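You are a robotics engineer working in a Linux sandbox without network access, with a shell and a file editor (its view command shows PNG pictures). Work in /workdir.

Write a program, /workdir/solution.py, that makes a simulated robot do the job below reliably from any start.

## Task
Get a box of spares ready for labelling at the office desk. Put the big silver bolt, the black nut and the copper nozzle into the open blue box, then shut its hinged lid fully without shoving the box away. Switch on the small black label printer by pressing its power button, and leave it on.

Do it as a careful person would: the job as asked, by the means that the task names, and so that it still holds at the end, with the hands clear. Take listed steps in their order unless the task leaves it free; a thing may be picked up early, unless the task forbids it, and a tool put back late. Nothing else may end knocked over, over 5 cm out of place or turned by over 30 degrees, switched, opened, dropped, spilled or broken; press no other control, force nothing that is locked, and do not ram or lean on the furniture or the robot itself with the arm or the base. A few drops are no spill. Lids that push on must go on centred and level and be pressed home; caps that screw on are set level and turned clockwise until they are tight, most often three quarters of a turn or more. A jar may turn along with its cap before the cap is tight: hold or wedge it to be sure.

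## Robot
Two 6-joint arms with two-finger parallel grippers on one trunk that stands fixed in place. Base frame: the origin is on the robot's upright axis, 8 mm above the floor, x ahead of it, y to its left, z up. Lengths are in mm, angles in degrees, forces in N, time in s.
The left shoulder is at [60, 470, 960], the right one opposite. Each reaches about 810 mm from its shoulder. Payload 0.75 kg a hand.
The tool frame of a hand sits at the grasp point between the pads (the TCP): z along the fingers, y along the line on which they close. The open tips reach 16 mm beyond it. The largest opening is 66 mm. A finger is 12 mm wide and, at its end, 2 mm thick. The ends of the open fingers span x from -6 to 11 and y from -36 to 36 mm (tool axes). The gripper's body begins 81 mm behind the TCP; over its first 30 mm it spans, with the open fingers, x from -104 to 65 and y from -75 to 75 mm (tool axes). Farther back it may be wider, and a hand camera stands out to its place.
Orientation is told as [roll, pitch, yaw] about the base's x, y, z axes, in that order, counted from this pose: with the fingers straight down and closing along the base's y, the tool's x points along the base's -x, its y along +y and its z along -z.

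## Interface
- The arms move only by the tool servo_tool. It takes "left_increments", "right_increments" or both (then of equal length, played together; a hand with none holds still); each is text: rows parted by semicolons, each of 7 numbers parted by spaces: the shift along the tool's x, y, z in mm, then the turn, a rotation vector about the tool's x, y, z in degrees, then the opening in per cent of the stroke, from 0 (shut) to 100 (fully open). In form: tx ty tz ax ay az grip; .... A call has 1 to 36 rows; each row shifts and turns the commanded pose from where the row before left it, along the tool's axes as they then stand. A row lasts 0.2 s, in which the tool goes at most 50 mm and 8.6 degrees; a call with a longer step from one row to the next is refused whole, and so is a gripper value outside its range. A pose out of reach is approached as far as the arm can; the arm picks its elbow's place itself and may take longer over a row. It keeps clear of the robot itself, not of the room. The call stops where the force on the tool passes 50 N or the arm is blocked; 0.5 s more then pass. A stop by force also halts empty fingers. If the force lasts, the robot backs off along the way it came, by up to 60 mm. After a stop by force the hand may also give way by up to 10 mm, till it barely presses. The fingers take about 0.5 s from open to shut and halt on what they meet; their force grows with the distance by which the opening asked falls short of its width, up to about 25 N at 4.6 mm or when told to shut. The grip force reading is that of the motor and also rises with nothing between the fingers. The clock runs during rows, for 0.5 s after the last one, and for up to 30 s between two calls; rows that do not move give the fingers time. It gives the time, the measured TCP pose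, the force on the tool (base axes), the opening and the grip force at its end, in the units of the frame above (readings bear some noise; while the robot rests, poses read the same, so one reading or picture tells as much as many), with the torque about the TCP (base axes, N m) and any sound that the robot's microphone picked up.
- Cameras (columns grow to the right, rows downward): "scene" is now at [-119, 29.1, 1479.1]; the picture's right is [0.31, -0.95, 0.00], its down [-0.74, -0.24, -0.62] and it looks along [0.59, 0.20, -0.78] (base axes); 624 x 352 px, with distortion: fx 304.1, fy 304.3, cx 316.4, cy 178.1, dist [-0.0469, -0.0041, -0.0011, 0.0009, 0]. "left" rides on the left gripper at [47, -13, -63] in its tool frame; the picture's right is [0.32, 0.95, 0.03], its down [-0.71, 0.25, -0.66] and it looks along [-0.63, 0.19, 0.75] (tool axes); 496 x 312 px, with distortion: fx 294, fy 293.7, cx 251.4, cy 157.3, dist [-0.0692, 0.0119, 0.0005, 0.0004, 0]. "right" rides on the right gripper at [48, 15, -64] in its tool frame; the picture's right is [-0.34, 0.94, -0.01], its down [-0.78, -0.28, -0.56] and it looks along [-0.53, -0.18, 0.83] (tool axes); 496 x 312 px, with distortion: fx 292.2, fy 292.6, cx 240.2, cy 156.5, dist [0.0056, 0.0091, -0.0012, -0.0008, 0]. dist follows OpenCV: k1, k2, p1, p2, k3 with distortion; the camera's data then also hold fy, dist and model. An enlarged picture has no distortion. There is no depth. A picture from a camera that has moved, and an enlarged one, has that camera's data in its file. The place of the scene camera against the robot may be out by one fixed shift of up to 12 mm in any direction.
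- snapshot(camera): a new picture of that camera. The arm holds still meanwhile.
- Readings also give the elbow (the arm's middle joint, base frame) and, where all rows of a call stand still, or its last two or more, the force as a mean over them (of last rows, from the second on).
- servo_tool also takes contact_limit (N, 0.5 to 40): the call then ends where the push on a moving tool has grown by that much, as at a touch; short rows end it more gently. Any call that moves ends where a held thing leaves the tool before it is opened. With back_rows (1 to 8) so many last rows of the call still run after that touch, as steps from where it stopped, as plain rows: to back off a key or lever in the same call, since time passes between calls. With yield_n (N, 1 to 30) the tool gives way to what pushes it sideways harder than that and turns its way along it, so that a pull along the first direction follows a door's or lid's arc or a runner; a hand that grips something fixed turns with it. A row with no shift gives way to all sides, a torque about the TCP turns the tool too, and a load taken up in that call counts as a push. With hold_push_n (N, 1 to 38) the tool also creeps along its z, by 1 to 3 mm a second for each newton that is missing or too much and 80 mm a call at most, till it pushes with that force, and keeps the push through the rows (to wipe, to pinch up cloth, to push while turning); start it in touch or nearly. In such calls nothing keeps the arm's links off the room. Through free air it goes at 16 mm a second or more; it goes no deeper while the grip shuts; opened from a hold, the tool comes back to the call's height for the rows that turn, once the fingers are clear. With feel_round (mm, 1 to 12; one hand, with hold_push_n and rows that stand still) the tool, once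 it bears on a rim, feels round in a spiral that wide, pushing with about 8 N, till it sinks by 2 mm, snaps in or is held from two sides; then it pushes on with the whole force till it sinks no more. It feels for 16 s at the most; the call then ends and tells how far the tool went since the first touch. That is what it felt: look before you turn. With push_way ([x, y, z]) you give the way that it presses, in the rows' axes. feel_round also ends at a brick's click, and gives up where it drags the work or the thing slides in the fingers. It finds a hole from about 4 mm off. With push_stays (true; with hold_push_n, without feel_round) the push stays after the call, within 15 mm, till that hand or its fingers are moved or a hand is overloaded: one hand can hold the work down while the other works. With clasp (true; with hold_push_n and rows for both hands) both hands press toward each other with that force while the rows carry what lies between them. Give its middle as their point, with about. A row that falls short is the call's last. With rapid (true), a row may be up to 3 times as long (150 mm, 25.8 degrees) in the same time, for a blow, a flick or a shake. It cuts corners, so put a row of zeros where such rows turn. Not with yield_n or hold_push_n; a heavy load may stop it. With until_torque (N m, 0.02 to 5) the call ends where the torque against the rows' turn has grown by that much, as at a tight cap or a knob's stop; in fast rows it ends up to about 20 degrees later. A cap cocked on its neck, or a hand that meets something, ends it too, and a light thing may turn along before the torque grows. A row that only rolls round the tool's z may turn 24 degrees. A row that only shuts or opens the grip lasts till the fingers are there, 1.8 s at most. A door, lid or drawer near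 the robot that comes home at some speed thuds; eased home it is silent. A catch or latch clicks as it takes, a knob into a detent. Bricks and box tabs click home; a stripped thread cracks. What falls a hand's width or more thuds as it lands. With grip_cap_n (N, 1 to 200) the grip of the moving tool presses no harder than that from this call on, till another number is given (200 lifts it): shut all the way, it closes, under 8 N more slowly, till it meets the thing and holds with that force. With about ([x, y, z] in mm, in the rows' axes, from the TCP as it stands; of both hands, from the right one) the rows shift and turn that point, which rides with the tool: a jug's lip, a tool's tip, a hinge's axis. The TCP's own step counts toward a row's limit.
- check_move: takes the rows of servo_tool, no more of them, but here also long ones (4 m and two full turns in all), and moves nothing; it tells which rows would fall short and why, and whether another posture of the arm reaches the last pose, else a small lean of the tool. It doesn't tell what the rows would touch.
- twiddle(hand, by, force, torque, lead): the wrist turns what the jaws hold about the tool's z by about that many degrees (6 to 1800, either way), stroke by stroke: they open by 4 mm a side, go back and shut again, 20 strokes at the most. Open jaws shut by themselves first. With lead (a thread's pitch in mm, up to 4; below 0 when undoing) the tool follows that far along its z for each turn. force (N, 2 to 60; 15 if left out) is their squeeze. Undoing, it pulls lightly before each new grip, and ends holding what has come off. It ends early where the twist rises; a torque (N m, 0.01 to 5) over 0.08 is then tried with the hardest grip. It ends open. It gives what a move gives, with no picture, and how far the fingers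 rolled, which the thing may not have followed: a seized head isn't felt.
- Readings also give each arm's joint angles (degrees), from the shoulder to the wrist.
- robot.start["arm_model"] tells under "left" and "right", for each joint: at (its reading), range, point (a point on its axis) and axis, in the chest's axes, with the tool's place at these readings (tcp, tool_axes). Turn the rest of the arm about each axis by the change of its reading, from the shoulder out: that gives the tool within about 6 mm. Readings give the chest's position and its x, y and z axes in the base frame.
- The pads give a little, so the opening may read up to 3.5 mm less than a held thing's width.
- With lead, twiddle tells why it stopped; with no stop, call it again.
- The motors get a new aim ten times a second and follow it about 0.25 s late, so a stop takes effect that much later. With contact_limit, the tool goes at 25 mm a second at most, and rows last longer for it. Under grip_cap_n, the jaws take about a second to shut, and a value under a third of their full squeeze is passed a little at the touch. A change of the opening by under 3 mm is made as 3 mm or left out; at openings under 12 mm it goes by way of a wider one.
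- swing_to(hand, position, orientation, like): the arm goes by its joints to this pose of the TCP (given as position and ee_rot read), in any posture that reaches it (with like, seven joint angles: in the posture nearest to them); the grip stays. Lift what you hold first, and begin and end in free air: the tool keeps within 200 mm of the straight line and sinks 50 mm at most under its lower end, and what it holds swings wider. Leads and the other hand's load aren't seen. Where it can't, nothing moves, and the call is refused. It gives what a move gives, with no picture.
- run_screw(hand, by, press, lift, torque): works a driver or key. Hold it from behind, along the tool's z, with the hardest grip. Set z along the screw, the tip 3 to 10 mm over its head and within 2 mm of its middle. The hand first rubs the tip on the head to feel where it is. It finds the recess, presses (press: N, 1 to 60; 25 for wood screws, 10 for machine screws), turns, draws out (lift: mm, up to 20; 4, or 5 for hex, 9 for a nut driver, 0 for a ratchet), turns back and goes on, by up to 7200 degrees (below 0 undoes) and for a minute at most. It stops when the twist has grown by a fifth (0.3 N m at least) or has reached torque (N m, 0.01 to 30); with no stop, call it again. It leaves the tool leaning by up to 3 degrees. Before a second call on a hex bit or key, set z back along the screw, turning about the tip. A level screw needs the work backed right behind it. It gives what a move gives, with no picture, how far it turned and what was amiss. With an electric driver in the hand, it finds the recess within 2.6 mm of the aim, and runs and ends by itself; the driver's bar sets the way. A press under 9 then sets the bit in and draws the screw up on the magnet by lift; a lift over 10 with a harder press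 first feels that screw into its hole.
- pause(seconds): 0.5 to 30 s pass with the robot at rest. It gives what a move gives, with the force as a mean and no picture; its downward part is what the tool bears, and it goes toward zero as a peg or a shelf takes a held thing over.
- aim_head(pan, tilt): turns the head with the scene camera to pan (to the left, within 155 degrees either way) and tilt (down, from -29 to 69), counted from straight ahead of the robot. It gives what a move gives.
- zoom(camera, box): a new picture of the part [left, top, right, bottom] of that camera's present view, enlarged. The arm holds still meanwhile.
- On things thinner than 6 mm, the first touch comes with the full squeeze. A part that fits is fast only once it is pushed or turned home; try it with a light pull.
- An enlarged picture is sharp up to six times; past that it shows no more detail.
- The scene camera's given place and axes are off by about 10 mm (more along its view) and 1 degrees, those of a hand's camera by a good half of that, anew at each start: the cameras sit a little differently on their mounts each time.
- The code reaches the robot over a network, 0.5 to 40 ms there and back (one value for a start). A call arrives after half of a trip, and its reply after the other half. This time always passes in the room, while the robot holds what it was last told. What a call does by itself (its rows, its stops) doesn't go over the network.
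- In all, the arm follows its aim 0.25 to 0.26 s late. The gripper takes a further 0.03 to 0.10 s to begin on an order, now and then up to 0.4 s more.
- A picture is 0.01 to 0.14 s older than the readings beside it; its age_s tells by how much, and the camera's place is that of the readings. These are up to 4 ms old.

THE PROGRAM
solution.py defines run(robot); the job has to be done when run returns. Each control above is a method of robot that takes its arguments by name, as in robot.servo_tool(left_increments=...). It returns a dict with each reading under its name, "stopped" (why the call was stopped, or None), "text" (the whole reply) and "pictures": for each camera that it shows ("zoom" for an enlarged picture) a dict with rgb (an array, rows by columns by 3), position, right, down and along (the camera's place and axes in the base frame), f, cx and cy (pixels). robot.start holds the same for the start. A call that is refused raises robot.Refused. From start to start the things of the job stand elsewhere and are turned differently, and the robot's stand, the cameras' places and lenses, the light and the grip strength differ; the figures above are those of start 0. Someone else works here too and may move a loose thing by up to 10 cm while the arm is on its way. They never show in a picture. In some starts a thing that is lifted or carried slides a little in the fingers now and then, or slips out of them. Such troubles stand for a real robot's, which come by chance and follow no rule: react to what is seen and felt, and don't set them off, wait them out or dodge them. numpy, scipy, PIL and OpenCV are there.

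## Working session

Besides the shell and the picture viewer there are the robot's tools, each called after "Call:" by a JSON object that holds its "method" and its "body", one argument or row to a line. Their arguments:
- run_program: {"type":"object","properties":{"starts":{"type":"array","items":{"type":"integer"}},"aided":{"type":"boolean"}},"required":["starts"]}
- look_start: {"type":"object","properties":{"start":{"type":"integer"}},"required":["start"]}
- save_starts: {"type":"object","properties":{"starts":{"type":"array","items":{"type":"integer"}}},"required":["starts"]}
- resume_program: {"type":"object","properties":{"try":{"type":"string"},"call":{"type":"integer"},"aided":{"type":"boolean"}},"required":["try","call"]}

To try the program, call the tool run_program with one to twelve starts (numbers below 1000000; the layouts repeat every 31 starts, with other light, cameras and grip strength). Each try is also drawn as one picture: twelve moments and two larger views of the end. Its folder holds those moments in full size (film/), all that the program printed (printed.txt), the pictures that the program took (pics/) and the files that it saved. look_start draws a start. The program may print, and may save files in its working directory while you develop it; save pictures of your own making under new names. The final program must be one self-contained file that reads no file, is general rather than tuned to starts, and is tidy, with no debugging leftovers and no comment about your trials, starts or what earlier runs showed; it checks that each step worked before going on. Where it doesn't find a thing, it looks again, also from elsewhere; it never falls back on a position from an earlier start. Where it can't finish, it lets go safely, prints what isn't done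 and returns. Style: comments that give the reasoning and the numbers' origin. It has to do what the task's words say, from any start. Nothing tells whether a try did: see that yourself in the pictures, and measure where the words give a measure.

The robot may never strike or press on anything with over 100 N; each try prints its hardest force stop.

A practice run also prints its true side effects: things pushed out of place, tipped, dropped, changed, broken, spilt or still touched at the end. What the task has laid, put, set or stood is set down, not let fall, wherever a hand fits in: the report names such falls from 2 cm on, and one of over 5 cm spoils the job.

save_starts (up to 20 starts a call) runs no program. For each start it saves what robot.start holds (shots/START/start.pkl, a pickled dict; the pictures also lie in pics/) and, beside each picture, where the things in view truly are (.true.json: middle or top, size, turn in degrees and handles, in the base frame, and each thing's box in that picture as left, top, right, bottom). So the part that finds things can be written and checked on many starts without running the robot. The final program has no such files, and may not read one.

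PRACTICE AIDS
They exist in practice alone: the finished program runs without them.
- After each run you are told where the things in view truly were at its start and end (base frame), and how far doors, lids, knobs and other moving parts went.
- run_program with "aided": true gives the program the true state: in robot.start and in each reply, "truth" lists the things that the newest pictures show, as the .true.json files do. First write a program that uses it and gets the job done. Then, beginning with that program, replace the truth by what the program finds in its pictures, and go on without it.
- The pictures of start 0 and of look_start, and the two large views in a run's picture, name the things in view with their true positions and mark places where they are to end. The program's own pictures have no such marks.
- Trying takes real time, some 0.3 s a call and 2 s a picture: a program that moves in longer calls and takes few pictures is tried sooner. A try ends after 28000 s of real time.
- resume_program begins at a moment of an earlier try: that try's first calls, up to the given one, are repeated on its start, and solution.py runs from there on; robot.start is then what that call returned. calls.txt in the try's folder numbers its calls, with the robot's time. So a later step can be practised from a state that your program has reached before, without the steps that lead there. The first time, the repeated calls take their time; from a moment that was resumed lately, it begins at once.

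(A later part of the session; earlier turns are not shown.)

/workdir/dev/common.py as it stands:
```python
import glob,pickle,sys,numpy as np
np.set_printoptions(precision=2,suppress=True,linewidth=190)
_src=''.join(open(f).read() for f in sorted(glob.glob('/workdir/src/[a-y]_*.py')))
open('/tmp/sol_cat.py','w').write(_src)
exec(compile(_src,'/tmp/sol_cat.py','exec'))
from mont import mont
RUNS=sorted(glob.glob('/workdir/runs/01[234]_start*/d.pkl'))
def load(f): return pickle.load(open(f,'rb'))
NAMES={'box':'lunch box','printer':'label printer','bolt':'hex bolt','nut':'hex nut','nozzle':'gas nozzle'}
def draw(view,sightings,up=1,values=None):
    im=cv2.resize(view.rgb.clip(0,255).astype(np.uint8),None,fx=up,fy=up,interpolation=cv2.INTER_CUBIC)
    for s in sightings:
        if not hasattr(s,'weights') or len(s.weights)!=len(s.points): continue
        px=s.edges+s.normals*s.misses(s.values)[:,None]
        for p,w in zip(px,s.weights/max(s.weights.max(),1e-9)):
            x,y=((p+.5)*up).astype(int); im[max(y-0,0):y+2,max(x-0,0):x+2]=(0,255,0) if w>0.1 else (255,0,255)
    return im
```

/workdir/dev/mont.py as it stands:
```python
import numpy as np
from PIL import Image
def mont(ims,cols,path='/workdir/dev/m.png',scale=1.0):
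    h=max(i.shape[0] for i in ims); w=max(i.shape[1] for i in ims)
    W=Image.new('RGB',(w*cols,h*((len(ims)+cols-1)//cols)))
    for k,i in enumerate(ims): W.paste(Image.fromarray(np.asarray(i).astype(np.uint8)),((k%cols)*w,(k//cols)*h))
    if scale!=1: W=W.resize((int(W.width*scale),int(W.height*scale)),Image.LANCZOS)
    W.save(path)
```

```bash
cd /workdir && cat src/i_scout.py src/j_job.py
```

```text
# ---------------------------------------------------------------------------- getting about and looking

class Scout:
    """Takes the arms from place to place, and finds things with the three cameras."""

    def __init__(self, robot):
        self.robot, self.world = robot, World()
        self.arms = {hand: Arm(robot, self.world, hand) for hand in HANDS}
        self.planner = Planner(self.world, self.arms)
        self.rng = np.random.default_rng(0)
        self.parked, self.calibrated = set(), set()
        self.whole = {}  # each camera's latest whole picture
        self.first = {camera: self.picture(camera) for camera in ("scene",) + HANDS}

    def picture(self, camera, middle=None, radius=None):
        """A whole picture, or the part of it within `radius` of a point, enlarged up to six times."""
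        size = np.array(self.robot.start["pictures"][camera]["rgb"].shape[1::-1])
        centre = half = size / 2
        if middle is not None:
            whole = self.whole[camera]
            (pixel,), (depth,) = whole.project(middle[None], *self.world.camera(whole))
            half = half * np.clip(radius * whole.focal / max(depth, 1) / half[1], 1 / 6, 1)
            centre = np.clip(pixel, half, size - half)
        box = np.round(np.r_[centre - half, centre + half]).astype(int).tolist()
        arm = self.arms.get(camera)
        view = View(camera, self.robot.zoom(camera=camera, box=box)["pictures"]["zoom"], arm and arm.readings)
        self.world.admit(view)
        view.screens = ROBOT_BLOCKS + self.planner.other_arms(camera)
        if middle is None:
            self.whole[camera] = view
            if arm:
                self.world.fit_fingers(view, arm.width)
        if arm:
            self.world.mask_fingers(view, arm.width)
            if arm.held:
                tcp, axes = arm.pose
                view.screens += [(tcp + axes @ ball[:3], axes, np.full(3, ball[3] + 3)) for ball in arm.held.load]
        return view

    def head_picture(self, middle, radius):
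        whole = self.whole["scene"]
        if not whole.in_sight(whole.project(middle[None], *self.world.camera(whole))[0], 25)[0]:
            way = middle - whole.eye
            self.robot.aim_head(pan=float(np.clip(bearing(way), -150, 150)),
                                tilt=float(min(np.degrees(np.arctan2(-way[2], length(way[:2]))), 68)))
            self.world.turn_head()
            self.picture("scene")
        return self.picture("scene", middle, radius)

    def travel(self, hand, joints):
        """Go round all that is known to a posture."""
        arm, world = self.arms[hand], self.world
        # Until box and printer are found, keep higher than they stand.
        over = 60 if world.box.found and world.printer.found else 150 if world.box.found else 210
        lowest = min(arm.pose[0][2], forward(hand, joints)[0][2])
        room = self.planner.room(hand, arm.width, more=self.planner.other_arms(hand),
                                 load=arm.held and arm.held.load, floor=np.clip(lowest - 55, world.desk, world.desk + over))
        arm.anchor()
        stations = Route(room, arm.joints, joints, self.rng).stations()
        if stations is None:
            raise Setback(f"no free way for the {hand} hand")
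        self.parked.discard(hand)
        # Each station comes twice, so that the trailing arm does not cut the corner.
        path = [posture for a, b in zip(stations, stations[1:]) for posture in (*room.stride(a, b, 30)[1:], b)]
        if not (arm.follow(path) and arm.settle(joints)):
            raise Setback(f"the {hand} arm was stopped: {arm.reply['stopped']}")

    def park(self, hand, spots, weights):
        self.travel(hand, self.planner.park(hand, self.whole["scene"].eye, spots, weights))
        self.parked.add(hand)

    def withdraw(self, hands):
        """Fold arms away from the things."""
        spots = np.vstack([thing.origin + ring(60, 30) for thing in self.world.things if thing.found])
        for hand in hands:
            if hand not in self.parked:
                self.park(hand, spots, np.ones(len(spots)))

    def hand_picture(self, hand, points, distances, **options):
        """Bring a hand's camera to where it sees the points, and take a picture."""
        self.withdraw(set(HANDS) - {hand})
        arm = self.arms[hand]
        plan = self.planner.view(hand, self.whole[hand] if arm.held else self.first[hand], points, distances, **options)
        if plan is None:
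            raise Setback(f"the {hand} hand finds no place to look from")
        self.travel(hand, plan.joints)
        if not arm.held:
            arm.grip(FULL_OPENING)
        return self.picture(hand)

    def recognise(self, view, thing, about, within):
        """Look for a thing near a spot; the likely candidates get an enlarged picture each."""
        likely = [one for one in candidates(self.world, view, thing, about, within)
                  if one.match > 0.45 and one.worst > 0.4 - 0.5 * one.colour and one.colour > -0.05]
        for sighting in likely[:2]:
            spot, span = np.r_[sighting.values[:2], self.world.desk], thing.shape.span
            closer = self.picture(view.camera, spot + thing.shape.height * UP, 35 + 0.65 * span)
            if discover(self.world, closer, thing, spot, span):
                return True
        return False

    def resight(self, view, thing):
        """Whether a picture shows a thing where it was, or else shifted by a hand's breadth."""
        return (confirm(self.world, view, thing) is thing.sighting
                or discover(self.world, view, thing, thing.origin, SHIFTED))

    def calibrate(self, hand, mark):
        """Three pictures of a big thing, with the wrist turned differently, tell the arm's errors."""
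        if hand in self.calibrated:
            return
        world, sighted = self.world, 0
        self.find(mark)
        for roll, twist in ((-25, -70), (25, 0), (25, 70), (-15, 0), (0, -35), (0, 35)):
            view = self.hand_picture(
                hand, mark.corners(), (340, 420, 520), but=[mark], floor=150,
                wish=lambda joints: 0.25 * np.abs(joints[:, [3, 5]] - (roll, twist)).sum(-1))
            if discover(world, view, mark, mark.origin, SHIFTED):
                sighted += 1
                for thing in world.things:
                    if thing.found and thing is not mark:
                        confirm(world, view, thing)
            if sighted == 3:
                break
        if sighted < 2:
            mark.forget()
            raise Setback(f"the {hand} hand does not see the {mark.name}")
        self.calibrated.add(hand)

    def search(self, thing, about, spread):
        """Comb the desk round a spot: with the head, then with the hands where that sees nothing."""
        world = self.world
        x, y = grid(range(-520, 521, 40), range(-520, 521, 40))
        spots = np.c_[about[0] + x, about[1] + y, np.full(len(x), world.desk + 20)]
        chances = np.exp(-(x * x + y * y) / spread ** 2) + 0.02 * (np.hypot(x, y) < 520)
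        chances *= np.min([length(spots - SHOULDER[hand]) for hand in HANDS], axis=0) < 950
        chances *= distance_to(ROBOT_BLOCKS, spots + 40 * UP) > 0
        for hand in HANDS:
            self.park(hand, spots, chances)
        neighbours = length(spots[:, None] - spots) < 150
        for by_hand in (False, True)[:1 + world.box.found]:
            open_spots = by_hand | ~blocked(ROBOT_BLOCKS + self.planner.other_arms("scene") + world.blocks(), self.whole["scene"].eye, spots)
            for _ in range(8):
                best = np.argmax(open_spots * (neighbours @ (chances * open_spots)))
                patch = neighbours[best] & open_spots & (chances > 0.2 * chances[neighbours[best]].max())
                if not patch.any():
                    break
                if by_hand:
                    hand = nearer_hands(spots[best])[0]
                    marks = [mark for mark in (world.box, world.printer) if mark.found]
                    self.calibrate(hand, min(marks, key=lambda mark: length(mark.origin - SHOULDER[hand])))
                    try:
                        view = self.hand_picture(hand, spots[patch], (300, 400, 500), floor=150)
                    except Setback:
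                        chances[patch] *= 0.05
                        continue
                else:
                    view = self.head_picture(spots[best], 100 + thing.shape.span)
                if self.recognise(view, thing, spots[best] - 20 * UP, 400):
                    return
                eye, axes = world.camera(view)
                seen = view.in_sight(view.project(spots, eye, axes)[0], 25)
                for aside in ring(30, 0, 4):
                    seen &= ~blocked(view.screens + world.blocks(), eye, spots + aside)
                chances[seen] *= 0.05
                chances[patch] *= 0.6
        raise Setback(f"the {thing.name} is not to be seen")

    def find(self, thing):
        """Make sure that a thing's place is known."""
        world, whole = self.world, self.whole["scene"]
        if thing.found:
            return
        if thing.last_seen is not None:
            about, spread = thing.last_seen, SHIFTED
        elif world.box.found:
            about, spread = world.box.origin, 350.0
        else:
            about, spread = whole.cast(whole.size / 2, *world.camera(whole), world.desk), 450.0
        if not self.recognise(self.head_picture(about, spread), thing, about, 1.3 * spread):
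            self.search(thing, about, spread)

    def survey(self):
        """Clear the head's view and find all things that can be found."""
        world, whole = self.world, self.whole["scene"]
        spots = whole.cast(np.transpose(grid(*np.linspace(0.2, 0.8, 14) * whole.size[:, None])), *world.camera(whole), world.desk)
        for hand in HANDS:
            self.park(hand, spots, 1.0 - blocked(ROBOT_BLOCKS, whole.eye, spots))


# ---------------------------------------------------------------------------- the job

class Job(Scout):
    """The steps of the job. Each one checks its result, and raises a Setback if that is amiss."""

    def __init__(self, robot):
        super().__init__(robot)
        self.misfit_limit = 0.08
        self.overview = None  # a picture of the desk, for finding bare spots on it

    def attempt(self, step, *arguments, tries=6):
        for _ in range(tries):
            try:
                step(*arguments)
                return True
            except (Setback, self.robot.Refused) as setback:
                print(f"Setback: {setback}")
        return False

    def inspect(self, hand, thing, distances, points=None, **options):
        """Get a thing's exact place from near by. `points` are those of it that matter most."""
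        self.calibrate(hand, thing if thing is self.world.printer else self.world.box)
        for factor in (1, 1.6):
            view = self.hand_picture(hand, thing.corners() if points is None else points,
                                     factor * np.array(distances), **{"but": [thing], **options})
            before = thing.origin
            if self.resight(view, thing):
                if length(thing.origin - before) > 35:
                    raise Setback(f"the {thing.name} has been moved")
                return view
        thing.forget()
        raise Setback(f"the {thing.name} is not where it was")

    def last_look(self, view, thing):
        """How far a thing is off its known place, just before the hand goes in."""
        before = thing.origin
        sighting = confirm(self.world, view, thing)
        if sighting is not thing.sighting and sighting.seen > 0.5 and sighting.match < 0.45:
            if not discover(self.world, view, thing, before, SHIFTED):
                thing.forget()
        if not thing.found or length(thing.origin - before) > 6:
            raise Setback(f"the {thing.name} has been moved")
        return thing.origin - before

    def check_box(self, hand):
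        """Make sure that the box is still in place, when the hand is too near to see all of it."""
        box, before = self.world.box, self.world.box.origin
        misfit = max(map(self.world.box_misfit, (self.picture(hand), self.head_picture(before, 200))))
        if misfit > self.misfit_limit:
            self.inspect(hand, box, (280, 360))
            if length(box.origin - before) < 6:
                self.misfit_limit = 1.5 * misfit  # it was the light, then
            raise Setback("the box seemed out of place")

    def choose_grip(self, part, hands):
        """A grip with which the part goes into the box; failing that, to a better spot on the desk."""
        planner = self.planner
        grip = planner.transfer(hands, part, planner.in_box(part))
        if grip is None or grip.cost + grip.release.cost > 70:
            if self.overview is None:
                self.withdraw(HANDS)
                self.overview = self.head_picture(self.world.box.origin, 450)
            spots = planner.on_desk(part, self.overview)
            grip = planner.transfer(hands, part, spots, grip.cost + grip.release.cost - 50 if grip else np.inf) or grip
            grip = grip or planner.transfer(hands, part, spots, makeshift=True)
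        if grip is None:
            raise Setback(f"there is no way to take the {part.name}")
        return grip

    def pick(self, grip):
        arm, part = self.arms[grip.hand], grip.part
        arm.grip(grip.opening)
        self.travel(grip.hand, grip.hover)
        grip.tcp = grip.tcp + self.last_look(self.picture(grip.hand), part)
        part.forget()
        if arm.reach(grip.tcp, grip.axes):
            arm.grip(0.0)
        if arm.spans(part):
            arm.held = grip
        else:
            arm.grip(max(grip.opening, arm.width + 8))
        arm.line(grip.tcp + APPROACH * grip.way, grip.axes)
        if not arm.held:
            raise Setback(f"the fingers did not get the {part.name}")

    def set_down(self, arm, pose):
        """Lower the held part along a planned way, let go where it touches, and draw back."""
        arm.reach(pose.tcp + UP, pose.axes)
        if length(arm.pose[0] - pose.tcp) < 12:
            arm.grip(pose.opening)
        arm.line(pose.tcp + APPROACH * pose.way, pose.axes)
        if arm.held:
            raise Setback(f"something is in the way of the {arm.held.part.name}")

    def put(self, grip):
        arm, part = self.arms[grip.hand], grip.part
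        if not arm.held:
            return
        self.find(self.world.box)
        # A plan serves once; after a setback the box may stand elsewhere.
        release, grip.release = grip.release or self.planner.best_release(grip, self.planner.in_box(part)), None
        if release is None:
            raise Setback(f"there is no way to put the {part.name} into the box")
        self.travel(grip.hand, release.hover)
        self.check_box(grip.hand)
        self.set_down(arm, release)
        part.suppose(release.shape, release.place)

    def take_back(self, grip):
        if self.arms[grip.hand].held:
            self.travel(grip.hand, grip.hover)
            self.set_down(self.arms[grip.hand], grip)

    def check_tray(self, hand, part):
        """See that a part just let go is in the tray. Shiny parts may not be recognised there."""
        world, box = self.world, self.world.box
        floor = box.origin + (ring(1, 0) * [90, 55, 0] + 15 * UP) @ box.axes.T
        view = self.inspect(hand, box, (250, 310), points=np.vstack([floor, part.corners()[::3]]), but=[part] + world.parts)
        for other in world.parts:
            if other.in_tray:
                self.resight(view, other)

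    def pack(self, part):
        world = self.world
        self.find(world.box)
        self.find(part)
        if part.in_tray:
            return
        grip = self.choose_grip(part, nearer_hands(world.box.origin))
        self.inspect(grip.hand, part, (160, 200), wish=lambda joints: 0.1 * length(joints - grip.hover))
        grip = self.choose_grip(part, [grip.hand])
        self.pick(grip)
        if not self.attempt(self.put, grip, tries=3):
            self.attempt(self.take_back, grip, tries=3)
        if not part.in_tray:
            raise Setback(f"the {part.name} is not in the box yet")
        self.check_tray(grip.hand, part)
        if not part.in_tray:
            raise Setback(f"the {part.name} lies beside the box")

    @staticmethod
    def best_plan(planner, hands, what):
        plan = best_of(map(planner, hands))
        if plan is None:
            raise Setback(f"there is no way to get at the {what}")
        return plan

    def swing_lid(self):
        box = self.world.box
        hand = self.best_plan(self.planner.lid_sweep, HANDS, "lid").hand
        self.inspect(hand, box, (300, 380))
        plan, arm = self.best_plan(self.planner.lid_sweep, [hand], "lid"), self.arms[hand]
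        self.travel(hand, plan.path[0])
        self.check_box(hand)
        arm.follow([posture for a, b in zip(plan.path, plan.path[1:]) for posture in np.linspace(a, b, 3)[1:]])
        box.suppose(box.shape, np.r_[box.place[:LID], 2.5])
        self.inspect(hand, box, (300, 380), floor=200)

    def shut_lid(self):
        box = self.world.box
        self.find(box)
        if box.place[LID] > 60:
            self.swing_lid()
        if box.place[LID] > 60:
            raise Setback("the lid still stands open")
        hand = self.best_plan(self.planner.lid_press, HANDS, "lid").hand
        if box.sighting.view.camera != hand:
            self.inspect(hand, box, (300, 380))
        plan, arm = self.best_plan(self.planner.lid_press, [hand], "lid"), self.arms[hand]
        arm.grip(0.0)
        self.travel(hand, plan.hover)
        self.check_box(hand)
        clicked = arm.press(plan.tcp, plan.axes, -UP, np.arange(-8, 45, 3), 8)
        box.suppose(box.shape, np.r_[box.place[:LID], 0.0])
        self.inspect(hand, box, (300, 380), facing=unit(0.6 * UP - box.axes[:, 1]))
        # On its latch the lid rests at 2.5 to 3 degrees; a picture tells the angle to about 1.
        if box.place[LID] > (3.5 if clicked else 1.5):
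            raise Setback("the lid is not latched")

    def lamp_is_lit(self, hand, **options):
        """Look at the printer's front from near by, which also tells just where its button is."""
        printer = self.world.printer
        lamp, around = (Printer.LAMP + np.vstack([ring(radius, 0) for radius in radii]) @ turn(0, 90.0)
                        for radii in ((2, 4, 6, 8), (20,)))
        front = np.vstack([around, [(x, Printer.FRONT, z) for x in (-64, 0, 64) for z in (45, 130)]])
        view = self.inspect(hand, printer, (230, 290), points=printer.origin + front @ printer.axes.T,
                            facing=unit(0.4 * UP - printer.axes[:, 1]), **options)

        def greenness(spots):
            pixels = view.project(printer.origin + spots @ printer.axes.T, *self.world.camera(view))[0]
            if printer.sighting.detail < 0.6 or view.in_sight(pixels).mean() < 0.6:
                raise Setback("the printer's front is not in sight")
            column, row = np.round(pixels[view.in_sight(pixels)]).astype(int).T
            return view.greenness[row, column]

        self.green = np.percentile(greenness(lamp), 80) - np.median(greenness(around))
        return self.green > 0.1

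    def switch_on(self):
        printer = self.world.printer
        self.find(printer)
        plan = self.best_plan(self.planner.button_press, HANDS, "printer's button")
        hand, arm = plan.hand, self.arms[plan.hand]
        if printer.sighting.view.camera != hand:
            self.inspect(hand, printer, (320, 400), facing=unit(UP - printer.axes[:, 1]), floor=100)
        if self.lamp_is_lit(hand, wish=lambda joints: 0.1 * length(joints - plan.hover)):
            return
        plan = self.best_plan(self.planner.button_press, [hand], "printer's button")
        arm.grip(0.0)
        self.travel(hand, plan.hover)
        self.last_look(self.head_picture(printer.origin + 65 * UP, 160), printer)
        arm.tap(plan.tcp, plan.axes, -unit(plan.back), (8, 10, 12, 15))
        if not self.lamp_is_lit(hand):
            raise Setback("the printer's lamp is dark")


def run(robot):
    job = Job(robot)
    job.survey()
    for thing in job.world.things:
        job.attempt(job.find, thing, tries=1)
    if all([job.attempt(job.pack, part, tries=5) for part in job.world.parts]):
        job.attempt(job.shut_lid, tries=3)
    job.attempt(job.switch_on, tries=3)
    job.attempt(job.withdraw, HANDS)
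```

```bash
cd /workdir && cat dev/zdebug.py dev/ed.py dev/ev.sh dev/show.py dev/st.py; ls runs | tail -30
```

```text
# ---- dev only
import pickle, time, traceback
_run = run
def run(robot):
    np.set_printoptions(precision=1, suppress=True, linewidth=200)
    L = open('log.txt', 'w', buffering=1); T = {}; D = {'views': [], 'calls': []}; J = []; now = [0.0]
    NAMES={'box':'lunch box','printer':'label printer','bolt':'hex bolt','nut':'hex nut','nozzle':'gas nozzle'}
    def log(*a): print('%3d %5.0f' % (len(D['calls']), now[0]), *a, file=L)
    def note(r):
        for t in r.get('truth', []):
            o = T.get(t['name'])
            if o and not (J and any(a.opening == 0 and a.width > 5 for a in J[0].arms.values()) and t['name'][:3] in 'hex gas') and (length(np.subtract(o['centre'], t['centre'])) > 2 or o.get('now') != t.get('now')): log('   TRUTH', t['name'], o['centre'], '->', t['centre'], 'yaw', t.get('yaw'), 'tilt', t.get('tilt'), t.get('now', ''))
            T[t['name']] = t
    def slim(r): return {**r, 'pictures': {c: {a: b for a, b in p.items() if a != 'rgb'} for c, p in r.get('pictures', {}).items()}}
    class R:
        start = robot.start; Refused = robot.Refused
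        def __getattr__(s, n):
            def call(**k):
                try: r = getattr(robot, n)(**k)
                except robot.Refused as e: log('   REFUSED', n, e); D['calls'].append((n, k, None)); raise
                note(r); now[0] = r.get('time_s', now[0])
                D['calls'].append((n, k, slim(r)))
                if r.get('stopped') or r.get('heard'): log('   EVENT', n, r.get('stopped'), r.get('heard'))
                return r
            return call
    note(robot.start); D['start'] = slim(robot.start)
    def brief(a): return getattr(a, 'name', None) or (a if isinstance(a, str) else getattr(getattr(a, 'part', None), 'name', ''))
    def hook(cls, name, before=None, after=None):
        f = getattr(cls, name)
        def g(*a, **k):
            if before: before(*a, **k)
            try: r = f(*a, **k)
            except Setback as e:
                if not hasattr(e, 'logged'): e.logged = 1; log('  SETBACK in', name, e)
                raise
            if after: after(r, *a, **k)
            return r
        setattr(cls, name, g)
    for n in ('pack', 'pick', 'put', 'swing_lid', 'latch_lid', 'shut_lid', 'switch_on', 'search', 'take_back', 'inspect', 'last_look', 'park', 'check_tray', 'relay'):
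        if hasattr(Job, n): hook(Job, n, before=lambda s, *a, n=n, **k: log(n, *map(brief, a)))
    views = []; hook(Scout, 'survey', before=J.append)
    def pic(v, s, *a, **k): v.no = len(D['calls']); v.marks = []; v.T = dict(T); views.append(v)
    hook(Scout, 'picture', after=pic)
    def desc(s): return s.view.camera[0].upper() + ' v%.2f m%.2f w%.2f d%.2f c%.2f z%.1f' % (s.seen, s.match, s.worst, s.detail, s.colour, s.surprise)
    def mark(s, ok):
        if hasattr(s, 'weights') and len(s.weights) == len(s.points) and hasattr(s.view, 'marks'): s.view.marks.append((s.edges + s.normals * s.misses(s.values)[:, None], s.weights / max(s.weights.max(), 1e-9), ok))
    def acc(r, w, th, s):
        if th.name == 'fingers': return
        t = T.get(NAMES[th.name]); mark(s, True)
        log('    +', th.name, 'up' if getattr(th.shape, 'standing', 0) else '', desc(s), np.r_[th.origin, th.place[3]].round().astype(int), 'lid %.1f/%.1f' % (s.values[LID], th.place[LID]) if th.name == 'box' else '', 's%.3f' % (th.size[0] * th.size[1]), 'tied' if w.ties and w.ties[-1][1][0] == th.place_unknowns[0] else 'new', 'err %s' % (th.origin - np.r_[t['centre'][:2], t['foot_top_z'][0]]) if t else '')
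    hook(World, 'accept', after=acc)
    G = globals(); c0 = G['confirm']; k0 = G['candidates']
    def confirm(w, v, th, *a, **k):
        s = c0(w, v, th, *a, **k)
        if s is not th.sighting and s.seen > 0.1: log('    -', th.name, desc(s)); mark(s, False)
        return s
    def candidates(w, v, th, *a, **k):
        c = k0(w, v, th, *a, **k); log('    ?', th.name, *['%s %s |' % (desc(s), s.values[[0, 1, 3]]) for s in c[:2]])
        for s in c[:1]: mark(s, False)
        return c
    G['confirm'] = confirm; G['candidates'] = candidates
    hook(Arm, 'grip', after=lambda r, a, o: o == 0 and log('    grip', a.hand, a.width))
    hook(Arm, 'reach', after=lambda r, a, tcp, ax: log('    reach', r, tcp, 'off', a.pose[0] - tcp, 'F', a.force))
    hook(World, 'box_misfit', after=lambda r, w, v: log('    misfit', v.camera, '%.3f' % r))
    hook(Job, 'lamp_is_lit', after=lambda r, j, *a, **k: log('    lamp', r, getattr(j, 'green', '')))
    pressing = []
    hook(Arm, 'press', before=lambda a, tcp, *x, **k: pressing.append(tcp), after=lambda r, *x, **k: (pressing.clear(), log('    pressed', r)))
    hook(Arm, 'tap', after=lambda r, *x, **k: log('    tapped', r))
    hook(Arm, 'follow', after=lambda r, a, *x, **k: pressing and log('      at', a.pose[0] - pressing[0], 'F', a.force))
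    hook(Planner, 'transfer', after=lambda g, *a, **k: log('    plan', g and '%s c%.0f+%.0f tilt %.0f/%.0f %s %s' % (g.hand, g.cost, g.release.cost, np.degrees(np.arccos(-g.axes[2, 2])), np.degrees(np.arccos(-g.release.axes[2, 2])), 'up' if g.release.shape.standing else 'lying', g.release.place.round())))
    try: _run(R())
    except Exception: log(traceback.format_exc()); print(traceback.format_exc()[-600:])
    log('end cpu', time.process_time())
    w = J[0].world
    D['world'] = dict(values=w.values, guesses=w.guesses, spreads=w.spreads, covariance=np.float32(w.covariance))
    D['views'] = [dict(no=v.no, camera=v.camera, readings=v.readings, unknowns=v.unknowns, screens=v.screens, T=v.T, unhidden=np.packbits(v.unhidden)) for v in views]
    pickle.dump(D, open('state.pkl', 'wb'))
    pickle.dump({v.no: v.marks for v in views}, open('marks.pkl', 'wb'))
def sub(name, *pairs):
    f = f'/workdir/{name}' if '/' in name else __import__('glob').glob(f'/workdir/src/{name}*.py')[0]
    s = open(f).read()
    for a, b in zip(pairs[::2], pairs[1::2]):
        if isinstance(a, tuple):
            assert s.count(a[0]) == 1, (s.count(a[0]), a[0])
            i = s.index(a[0]); j = s.index(a[1], i) if a[1] else len(s)
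            s = s[:i] + b + s[j:]
        else:
            assert s.count(a) == 1, (s.count(a), a)
            s = s.replace(a, b)
    open(f, 'w').write(s)
#!/bin/bash
# brief events of a run number
for d in /workdir/runs/$1_*; do echo -n "== ${d##*start}: "; grep -E "lamp|EVENT|pressed False|tapped False|SETB|misfit .* 0\.(0[5-9]|[1-9])|lid -?[0-9]\.|REFUSED|Error|search" $d/log.txt | sed -E 's/ +/ /g; s/^ ?([0-9]+) [0-9]+/\1/; s/\+ box . v[01]\.[0-9]+ m.*\] lid/lid/; s/ s[01]\.[0-9]+ .*//; s/EVENT servo_tool (None )?//; s/SETBACK in/!/; s/(lamp \w+ -?0\...)[0-9]*/\1/' | cut -c1-120 | tr '\n' ';'; echo; done
import sys,pickle,numpy as np,cv2,glob
sys.path.insert(0,'/workdir/dev'); from mont import mont
ims=[]
for a in sys.argv[2:]:
    run,nos=a.split(':'); d=glob.glob(f'/workdir/runs/*{run}')[-1] if '_' in run else sorted(glob.glob(f'/workdir/runs/*_start{run}'))[-1]
    M=pickle.load(open(d+'/marks.pkl','rb'))
    P=dict(zip([int(l.split()[0]) for l in open(d+'/calls.txt') if 'zoom' in l],sorted(glob.glob(d+'/pics/*_zoom.png'),key=lambda p:int(p.split('/')[-1].split('_')[0]))))
    if isinstance(M,list): M=dict(zip(sorted(P),M))
    for part in nos.split(','):
        r=[int(x) for x in part.split('..')]
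        for n in range(r[0],r[-1]+1):
            if n not in P: continue
            im=cv2.imread(P[n])[...,::-1].copy()
            for px,w,ok in sorted(M[n],key=lambda m:m[2]):
                for p,ww in zip(px,w):
                    x,y=(p+.5).astype(int)
                    if x>=0 and y>=0: im[y:y+2,x:x+2]=((0,255,0) if ok else (255,255,0)) if ww>0.1 else (255,0,255)
            im=cv2.resize(im,(496,int(496*im.shape[0]/im.shape[1])),interpolation=cv2.INTER_AREA)
            cv2.putText(im,f'{run}:{n}',(3,16),0,.55,(255,255,0),2); ims.append(im)
c=int(sys.argv[1]); mont(ims,c,scale=min(1,1600/(496*c)))
from common import *
def state(run):
    d=sorted(glob.glob(f'/workdir/runs/*{run}' if '_' in run else f'/workdir/runs/*_start{run}'))[-1]; D=load(d+'/state.pkl'); D['dir']=d; return D
def calls(D,a,b,hand):
    for i in range(a,b+1):
        n,k,r=D['calls'][i-1]
        if r and n!='zoom':
            rows=np.array([[float(x) for x in row.split()] for row in k.get(hand+'_increments','0 0 0 0 0 0 0').split(';')])
            print(i,n[:5],r['time_s'],len(rows),rows[:,:6].sum(0).round(),'q',np.delete(r[hand+'_joint angles'],2),'p',r[hand+'_position'],'F',r[hand+'_contact_force'],'w',r[hand+'_grip_width'],r.get('heard',''))
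def rebuild(D):
    w=World()
    for k,v in D['world'].items(): setattr(w,k,np.float64(v))
    P=dict(zip([int(l.split()[0]) for l in open(D['dir']+'/calls.txt') if 'zoom' in l],sorted(glob.glob(D['dir']+'/pics/*_zoom.png'),key=lambda p:int(p.split('/')[-1].split('_')[0]))))
    def view(no):
        d=[v for v in D['views'] if v['no']==no][0]
        v=View(d['camera'],{**D['calls'][no-1][2]['pictures']['zoom'],'rgb':cv2.imread(P[no])[...,::-1]},d['readings'])
        v.unknowns,v.screens,v.T=d['unknowns'],d['screens'],d['T']; v.unhidden=np.unpackbits(d['unhidden'])[:v.unhidden.size].reshape(v.unhidden.shape); return v
    return w,view
if __name__=='__main__': calls(state(sys.argv[1]),int(sys.argv[2]),int(sys.argv[3]),sys.argv[4])
014_start4
015_start1
015_start16
015_start23
015_start24
015_start28
015_start4
016_start16
017_start16
018_start16
019_start16
020_start16
021_start0
021_start1
021_start2
021_start24
021_start3
021_start5
021_start6
021_start7
022_start10
022_start11
022_start12
022_start13
022_start14
022_start24
022_start3
022_start5
022_start8
022_start9
```

```bash
cd /workdir/dev && cat common.py; sed -n 1,75p ../runs/022_start9/log.txt | cut -c1-210; python st.py 9 33 41 right; python st.py 9 33 41 left
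```

```text
import glob,pickle,sys,numpy as np
np.set_printoptions(precision=2,suppress=True,linewidth=190)
_src=''.join(open(f).read() for f in sorted(glob.glob('/workdir/src/[a-y]_*.py')))
open('/tmp/sol_cat.py','w').write(_src)
exec(compile(_src,'/tmp/sol_cat.py','exec'))
from mont import mont
RUNS=sorted(glob.glob('/workdir/runs/01[234]_start*/d.pkl'))
def load(f): return pickle.load(open(f,'rb'))
NAMES={'box':'lunch box','printer':'label printer','bolt':'hex bolt','nut':'hex nut','nozzle':'gas nozzle'}
def draw(view,sightings,up=1,values=None):
    im=cv2.resize(view.rgb.clip(0,255).astype(np.uint8),None,fx=up,fy=up,interpolation=cv2.INTER_CUBIC)
    for s in sightings:
        if not hasattr(s,'weights') or len(s.weights)!=len(s.points): continue
        px=s.edges+s.normals*s.misses(s.values)[:,None]
        for p,w in zip(px,s.weights/max(s.weights.max(),1e-9)):
            x,y=((p+.5)*up).astype(int); im[max(y-0,0):y+2,max(x-0,0):x+2]=(0,255,0) if w>0.1 else (255,0,255)
    return im
  3     0 park left  
  5     7 park right  
 12    20     ? box S v1.00 m0.85 w0.72 d0.40 c0.80 z0.9 [413.  239.8 515.2] |
 13    20     ? box S v1.00 m0.83 w0.65 d0.40 c0.82 z1.1 [407.2 245.7 154.5] |
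 13    20     + box  S v1.00 m0.83 w0.65 d0.40 c0.82 z1.1 [407 246 743 154] lid 105.2/105.2 s0.965 new err [12.2 -2.3 -0.4]
 14    20     ? printer S v0.58 m0.97 w0.92 d0.96 c0.51 z0.4 [704.5 -87.3 292.5] |
 15    20     ? printer S v1.00 m0.95 w0.93 d0.97 c0.67 z0.6 [700.8 -86.8 292.3] |
 15    20     + printer  S v1.00 m0.95 w0.93 d0.97 c0.67 z0.6 [701 -87 751 292]  s1.001 new err [ 2.8 -7.9  8.3]
 16    20     ? bolt S v0.89 m0.77 w0.68 d0.40 c0.55 z0.4 [326.7 130.1 401.9] | S v1.00 m0.72 w0.34 d0.40 c0.25 z0.8 [746.5 280.8 320.5] |
 17    20     ? bolt S v0.87 m0.89 w0.80 d0.85 c0.38 z0.3 [325.3 130.1  41.3] |
 17    20     + bolt  S v0.87 m0.89 w0.80 d0.85 c0.38 z0.3 [325 130 751  41]  s0.998 new err [ 4.3 -6.9  8.5]
 18    20     ? nut S v1.00 m0.88 w0.82 d0.74 c0.81 z0.3 [382.   78.2  -1.2] | S v1.00 m0.71 w0.34 d0.40 c0.53 z1.8 [481.8  49.4 101.1] |
 19    20     ? nut S v1.00 m0.99 w0.97 d0.98 c0.87 z0.3 [381.1  77.4  57.1] |
 19    20     + nut up S v1.00 m0.99 w0.97 d0.98 c0.87 z0.3 [381  77 751  57]  s0.992 new err [ 5.1 -6.6  8.3]
 20    20     ? nozzle S v1.00 m0.93 w0.78 d0.40 c0.77 z1.4 [482.5  49.9 417.2] |
 21    20     ? nozzle S v1.00 m0.96 w0.93 d0.98 c0.85 z0.6 [481.5  49.4 368. ] |
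 21    20     + nozzle up S v1.00 m0.96 w0.93 d0.98 c0.85 z0.6 [481  49 751 368]  s0.969 new err [ 4.5 -7.6  8.2]
 21    20 pack bolt
 21    20     plan left c26+12 tilt 40/32 lying [407. 255.   3. 136.   0.]
 21    20 inspect left bolt 
 24    43     ? box L v1.00 m0.85 w0.79 d0.40 c0.82 z1.5 [393.6 237.9 154.7] |
 24    43     + box  L v1.00 m0.85 w0.79 d0.40 c0.82 z1.5 [395 239 745 155] lid 105.0/105.2 s0.949 tied err [-0.2 -9.1  2.5]
 24    43     + printer  L v0.75 m0.73 w0.64 d0.80 c0.73 z1.1 [695 -85 743 292]  s1.000 tied err [-2.6 -6.   0.4]
 26    47     ? box L v0.99 m0.93 w0.89 d0.40 c0.82 z1.4 [391.3 244.3 154.6] |
 26    47     + box  L v0.99 m0.93 w0.89 d0.40 c0.82 z1.4 [391 244 746 154] lid 105.2/105.2 s0.950 tied err [-4.  -3.5  2.6]
 28    52     ? box L v1.00 m0.96 w0.92 d0.40 c0.88 z0.6 [391.2 241.9 154.5] |
 28    52     + box  L v1.00 m0.96 w0.92 d0.40 c0.88 z0.6 [392 244 745 154] lid 104.6/105.1 s0.951 tied err [-2.8 -3.9  1.6]
 30    59     + bolt  L v0.90 m0.81 w0.76 d0.88 c0.56 z0.5 [318 133 744  42]  s1.000 tied err [-2.6 -3.7  1.4]
 30    59     plan left c30+9 tilt 41/32 lying [399. 258.   3. 137.   0.]
 30    59 pick bolt
 34    63 last_look  bolt
 34    63     + bolt  L v0.89 m0.81 w0.77 d0.88 c0.55 z0.3 [318 133 744  42]  s0.999 tied err [-2.8 -3.6  1.4]
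 37    67     reach True [310.8 122.9 765.2] off [ 0.1  0.5 -0.6] F [-0.4  0.9 -8. ]
 38    68     grip left 20.0
 38    68    TRUTH lunch box [395.0, 248.0, 764.0] -> [389.0, 242.0, 764.0] yaw 156.0 tilt 0 
 38    68    TRUTH lunch box lid [349.0, 152.0, 848.0] -> [390.0, 243.0, 810.0] yaw None tilt None 2.6
 39    70 put bolt
 39    70    TRUTH lunch box lid [390.0, 243.0, 810.0] -> [390.0, 244.0, 807.0] yaw None tilt None -0.0
 40    77    EVENT servo_tool None click
 45    80     misfit left 0.006
 45    80     misfit scene 0.057
 46    82    EVENT servo_tool stopped in row 7 (left hand): the force on the tool passed its limit at 54 N (the readings are from after the stop); the commanded pose is now the measured one None
 46    82     reach False [407.9 251.  778.6] off [10.2 -5.7 55. ] F [-1.7  1.9  3.5]
 47    82   SETBACK in put something is in the way of the bolt
 47    82 put bolt
 47    82    TRUTH lunch box [390.0, 243.0, 764.0] -> [392.0, 247.0, 764.0] yaw 156.0 tilt 0 
 47    82    TRUTH lunch box lid [391.0, 245.0, 807.0] -> [393.0, 249.0, 807.0] yaw None tilt None -0.0
 48    83    TRUTH lunch box [392.0, 247.0, 764.0] -> [389.0, 244.0, 764.0] yaw 156.0 tilt 0 
 48    83    TRUTH lunch box lid [393.0, 249.0, 807.0] -> [390.0, 246.0, 807.0] yaw None tilt None -0.0
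 50    85    TRUTH lunch box [389.0, 244.0, 764.0] -> [385.0, 238.0, 764.0] yaw 155.0 tilt 0 
 50    85    TRUTH lunch box lid [390.0, 246.0, 807.0] -> [386.0, 240.0, 807.0] yaw None tilt None -0.0
 53    86     misfit left 0.004
 53    86     misfit scene 0.051
 54    87    EVENT servo_tool stopped in row 5 (left hand): the force on the tool passed its limit at 55 N (the readings are from after the stop); the commanded pose is now the measured one None
 54    87     reach False [408.  251.1 778.6] off [ 9.2 -3.5 55.1] F [-10.1   6.6   0.9]
 54    87    TRUTH lunch box [385.0, 238.0, 764.0] -> [382.0, 232.0, 764.0] yaw 154.0 tilt 0 
 54    87    TRUTH lunch box lid [386.0, 240.0, 807.0] -> [383.0, 234.0, 807.0] yaw None tilt None -0.0
 55    88   SETBACK in put something is in the way of the bolt
 55    88 put bolt
 55    88    TRUTH lunch box [382.0, 232.0, 764.0] -> [380.0, 227.0, 764.0] yaw 153.0 tilt 0 
 55    88    TRUTH lunch box lid [383.0, 234.0, 807.0] -> [381.0, 230.0, 807.0] yaw None tilt None -0.0
 56    89    TRUTH lunch box [380.0, 227.0, 764.0] -> [383.0, 239.0, 764.0] yaw 155.0 tilt 0 
 56    89    TRUTH lunch box lid [381.0, 230.0, 807.0] -> [384.0, 242.0, 807.0] yaw None tilt None -0.0
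 59    90     misfit left 0.003
 59    90     misfit scene 0.053
 60    91    EVENT servo_tool stopped in row 6 (left hand): the force on the tool passed its limit at 58 N (the readings are from after the stop); the commanded pose is now the measured one None
 60    91     reach False [408.  251.1 778.6] off [ 7.9 -4.  54.6] F [-9.9  6.1  0.9]
 61    92   SETBACK in put something is in the way of the bolt
 61    92 take_back bolt
 62    93    TRUTH lunch box [384.0, 239.0, 764.0] -> [381.0, 235.0, 764.0] yaw 155.0 tilt 0 
 62    93    TRUTH lunch box lid [385.0, 241.0, 807.0] -> [383.0, 238.0, 807.0] yaw None tilt None -0.0
 70   109     reach True [310.8 122.9 766.2] off [-0.   1.7 -1.4] F [  6.9 -20.3 -14. ]
 70   109    TRUTH hex bolt [321.0, 138.0, 767.0] -> [319.0, 142.0, 759.0] yaw -124.0 tilt 0 
 72   112   SETBACK in pack the bolt is not in the box yet
 72   112 pack bolt
33 servo 62.9 1 [0. 0. 0. 0. 0. 0.] q [-89.9 -12.   94.8  -0.1  94.9  -0.1] p [60.4, -771.6, 1103.9] F [-1.3, -10.1, 2.7] w 66.0 
35 servo 65.6 1 [0. 0. 0. 0. 0. 0.] q [-89.9 -12.   94.8  -0.1  94.9  -0.1] p [60.4, -771.6, 1103.9] F [-1.4, -9.6, 3.7] w 66.0 
36 servo 66.3 1 [0. 0. 0. 0. 0. 0.] q [-89.9 -12.   94.8  -0.1  94.9  -0.1] p [60.4, -771.6, 1103.9] F [-0.7, -9.7, 3.2] w 66.0 
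37 servo 67.0 1 [0. 0. 0. 0. 0. 0.] q [-89.9 -12.   94.8  -0.1  94.9  -0.1] p [60.4, -771.6, 1103.9] F [-1.9, -9.4, 3.1] w 66.0 
38 servo 68.2 1 [0. 0. 0. 0. 0. 0.] q [-89.9 -12.   94.8  -0.1  94.9  -0.1] p [60.4, -771.6, 1103.9] F [-2.4, -9.9, 3.0] w 66.0 
39 servo 70.1 1 [0. 0. 0. 0. 0. 0.] q [-89.9 -12.   94.8  -0.1  94.9  -0.1] p [60.4, -771.6, 1103.9] F [-0.8, -9.7, 3.9] w 66.0 
40 servo 77.4 1 [0. 0. 0. 0. 0. 0.] q [-89.9 -12.   94.8  -0.1  94.9  -0.1] p [60.4, -771.6, 1103.9] F [-1.1, -9.1, 3.4] w 66.0 click
41 servo 78.3 1 [0. 0. 0. 0. 0. 0.] q [-89.9 -12.   94.8  -0.1  94.9  -0.1] p [60.4, -771.6, 1103.9] F [-0.6, -9.2, 3.2] w 66.0 
33 servo 62.9 1 [-10.  -1.  18.   2.   2.   1.] q [ 68.5  51.1  66.7 -28.5  95.  -52.1] p [309.2, 96.1, 815.7] F [-2.3, 4.1, 4.2] w 38.0 
35 servo 65.6 10 [-14.   1.  56.   0.  -0.  -0.] q [ 66.7  53.2  73.2 -29.3  86.7 -49.6] p [317.1, 119.5, 767.3] F [0.4, -3.2, 4.8] w 38.0 
36 servo 66.3 1 [-0. -1.  1.  0.  0.  0.] q [ 66.7  53.6  73.4 -29.3  86.8 -49.6] p [316.4, 122.1, 764.2] F [-3.3, 8.5, 5.0] w 38.0 
37 servo 67.0 1 [ 10.   5. -21.  -2.  -2.  -2.] q [ 66.7  53.6  73.1 -29.3  87.1 -49.4] p [316.5, 121.5, 765.3] F [-0.4, 0.9, -8.0] w 38.0 
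38 servo 68.2 2 [0. 0. 0. 0. 0. 0.] q [ 66.7  53.3  73.  -29.3  87.1 -49.3] p [316.9, 119.9, 767.8] F [1.9, -5.6, -2.2] w 20.0 
39 servo 70.1 7 [ 12.  -3. -55.   0.  -0.   0.] q [ 68.6  51.7  67.1 -28.1  94.8 -52.1] p [306.2, 98.4, 808.8] F [1.5, -0.7, -12.4] w 20.0 
40 servo 77.4 25 [ 21. 176.   4.  39. -16. -66.] q [ 32.   45.1  69.4  -0.1  97.1 -16.2] p [418.7, 246.4, 835.5] F [9.7, -9.3, 16.0] w 20.0 click
41 servo 78.3 1 [-1.  4.  5.  0.  0. -0.] q [ 31.7  44.9  69.8   0.4  96.7 -16.7] p [419.2, 247.0, 835.0] F [10.6, -13.4, 23.3] w 20.0 
```

```bash
cd /workdir; ls runs/022_start9 runs/022_start9/film; cat dev/t_plan.py
```

```text
runs/022_start9:
calls.txt
film
film.png
log.txt
marks.pkl
pics
printed.txt
solution.py
state.pkl

runs/022_start9/film:
00_0s.png
01_42s.png
02_77s.png
03_129s.png
04_196s.png
05_289s.png
06_358s.png
07_497s.png
08_692s.png
09_917s.png
10_1034s.png
11_1153s.png
import os; os.environ['OMP_NUM_THREADS']=os.environ['OPENBLAS_NUM_THREADS']='1'
from common import *
import json,time
from multiprocessing import Pool
def truth(s):
    T={}
    for k in [s]+[int(d) for d in os.listdir('/workdir/shots') if int(d)%31==s]:
        for c in ['scene','left','right']:
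            for t in json.load(open(f'/workdir/shots/{k}/pics/000_{c}.true.json'))['things']: T.setdefault(t['name'],t)
    for f in RUNS:
        if int(f[23:26])%31==s:
            for n,t in load(f)['T'].items(): T.setdefault(n,t)
    if 'label printer' not in T and 'label printer power button' in T:
        b=T['label printer power button']; yaw=bearing(np.array(b['axis']))-90
        T['label printer']=dict(yaw=yaw,centre=np.array(b['centre'])-turn(2,yaw)@[35.2,-87,0])
    return T
def mk(s):
    T=truth(s); w=World(); w.values[w.desk_unknown]=T['lunch box']['foot_top_z'][0]
    for th in w.things:
        t=T.get(NAMES[th.name])
        if t: th.suppose(th.shape,[*t['centre'][:2],0,t['yaw']+30*(th.name=='nut')+180*(th.name=='bolt'),105*(th is w.box)])
    for th in w.things:
        if th.found:
            w.sites.append(th.origin); z=T[NAMES[th.name]].get('size',[1,1,1])
            w.values[th.size_unknowns]={'box':(z[0]/210,1),'printer':(1,1),'bolt':(z[0]/93,1),'nut':(z[0]/33,1),'nozzle':(z[0]/22,z[2]/60/(z[0]/22))}[th.name]
    return w,Planner(w,{h:Plan(joints=np.array([0,-10,100,0,90,0.])) for h in HANDS})
def job(s):
    w,P=mk(s); out='%2d '%s
    for part in w.parts:
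        if not part.found: out+=part.name+' ? | '; continue
        t0=time.process_time(); best=None
        tg=P.in_box(part); best=P.transfer(sorted(HANDS,key=lambda h:length(SHOULDER[h]-w.box.origin)),part,tg)
        if best:
            r=best.release; out+='%s %s c%.0f(%.0f) t%.0f/%.0f d%.0f'%(part.name[:3],best.hand[0],best.cost,r.cost,np.degrees(np.arccos(-best.axes[2,2])),np.degrees(np.arccos(-r.axes[2,2])),r.drop); part.suppose(r.shape,r.place); out+='' if r.shape.standing else 'L'
        else: out+=part.name+' NONE'; part.forget()
        out+=' %.0fs| '%(time.process_time()-t0)
    if not os.environ.get('ALL'): return out
    def pick(f): return min(filter(None,map(f,HANDS)),key=lambda p:p.cost,default=None)
    t0=time.process_time()
    p=pick(P.lid_sweep); out+='lid '+('%s c%.0f'%(p.hand[0],p.cost) if p else 'NONE')
    w.values[w.box.place_unknowns[LID]]=2
    p=pick(P.lid_press); out+='| prs '+('%s c%.0f'%(p.hand[0],p.cost) if p else 'NONE')
    if w.printer.found: p=pick(P.button_press); out+='| btn '+('%s c%.0f'%(p.hand[0],p.cost) if p else 'NONE')
    return out+' %.0fs'%(time.process_time()-t0)
if __name__=='__main__':
    with Pool(2) as p: print('\n'.join(p.map(job,[int(a) for a in sys.argv[1:]] or range(31),1)))
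```

```bash
cd /workdir/dev && awk '$1>=66 && $1<=86' ../runs/022_start11/log.txt | cut -c1-200; python st.py 11 74 84 left | cut -c1-170;  python st.py 11 77 82 right | cut -c1-170
```

```text
 70   106     + nut up L v1.00 m0.98 w0.96 d0.98 c0.85 z0.6 [381 183 754  18]  s1.039 tied err [-1.   1.4 -0.2]
 70   106     plan left c3+14 tilt 0/23 up [643. 239.   4.  32.   0.]
 70   106 pick nut
 76   111 last_look  nut
 76   111     + nut up L v1.00 m0.92 w0.88 d0.97 c0.66 z0.5 [381 183 753  18]  s1.038 tied err [-1.4  1.1 -0.7]
 80   115     reach True [378.9 181.3 772.3] off [ 3.6 -1.  -2.1] F [-17.2  21.4  31. ]
 81   116    EVENT servo_tool stopped in row 1 (left hand): the force on the tool passed its limit at 65 N (the readings are from after the stop); the commanded pose is now the measured one None
 81   116     grip left 28.8
 82   118 put nut
74 servo 110.1 1 [ -1.   5. -17.  -2.  -0.  -0.] q [ 41.6  26.3 102.8   1.1  47.7 -89.9] p [380.2, 181.4, 814.6] F [8.0, -8.5, -6.7] w 49.6 
75 servo 110.8 1 [-1.  0. -0. -0. -0. -0.] q [ 41.6  26.1 102.8   1.6  47.6 -90.3] p [379.7, 180.4, 815.4] F [6.2, -5.9, -8.3] w 49.6 
77 servo 112.9 7 [ 3. -5. 72.  2.  0. -0.] q [ 41.4  31.8 103.4   1.5  40.7 -90.2] p [383.3, 180.0, 771.3] F [-23.4, 21.5, 29.2] w 51.8 
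78 servo 113.6 1 [-3. -3.  3.  1. -0.  0.] q [ 41.5  31.9 103.3   1.3  40.9 -90. ] p [383.2, 180.0, 771.2] F [-20.3, 22.6, 31.8] w 51.6 
79 servo 114.4 1 [-2. -0.  0.  0. -0.  0.] q [ 41.5  32.  103.    1.4  41.3 -90.4] p [383.2, 179.8, 771.1] F [-20.3, 22.3, 32.6] w 51.6 
80 servo 115.1 1 [-1. -0.  0.  0. -0. -0.] q [ 41.5  32.  103.    1.4  41.3 -90.4] p [383.2, 179.8, 771.1] F [-17.2, 21.4, 31.0] w 51.6 
81 servo 116.0 2 [0. 0. 0. 0. 0. 0.] q [ 41.6  32.2 102.9   1.4  42.7 -89.9] p [378.9, 182.6, 770.1] F [-2.8, 0.8, 1.8] w 28.8 
82 servo 118.1 8 [ -7.  16. -78.  -0.  -1.   1.] q [ 41.5  26.5  97.9   2.7  55.2 -91.1] p [381.2, 175.2, 832.8] F [-1.3, 0.5, -10.2] w 28.8 
83 swing 118.9 1 [0. 0. 0. 0. 0. 0.] q [ 41.5  26.5  96.7   3.7  56.4 -92.1] p [382.3, 170.5, 838.3] F [-6.7, 5.1, -5.0] w 28.8 
84 servo 122.0 12 [198. 161.  51.  -8.  23. -14.] q [ 28.2  56.9  44.8 -19.   68.7 -83.7] p [629.0, 233.8, 826.1] F [-27.7, 14.4, 0.7] w 28.8 
77 servo 112.9 1 [0. 0. 0. 0. 0. 0.] q [-90.3 -35.1 105.    0.1 100.   -0.3] p [59.6, -663.0, 1146.4] F [1.8, -6.0, 8.8] w 66.0 
78 servo 113.6 1 [0. 0. 0. 0. 0. 0.] q [-90.3 -35.1 105.    0.1 100.   -0.3] p [59.6, -663.1, 1146.4] F [1.3, -6.2, 8.9] w 66.0 
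79 servo 114.4 1 [0. 0. 0. 0. 0. 0.] q [-90.3 -35.1 105.    0.1 100.   -0.3] p [59.6, -663.1, 1146.4] F [1.5, -6.8, 8.2] w 66.0 
80 servo 115.1 1 [0. 0. 0. 0. 0. 0.] q [-90.3 -35.1 105.    0.1 100.   -0.3] p [59.6, -663.1, 1146.4] F [1.1, -6.4, 8.6] w 66.0 
81 servo 116.0 1 [0. 0. 0. 0. 0. 0.] q [-90.4 -35.2 105.    0.2 100.   -0.4] p [59.5, -663.0, 1146.4] F [1.5, -0.6, 1.3] w 66.0 
82 servo 118.1 1 [0. 0. 0. 0. 0. 0.] q [-90.4 -35.2 105.    0.2 100.   -0.4] p [59.6, -663.0, 1146.4] F [2.4, -0.2, 1.1] w 66.0 
```

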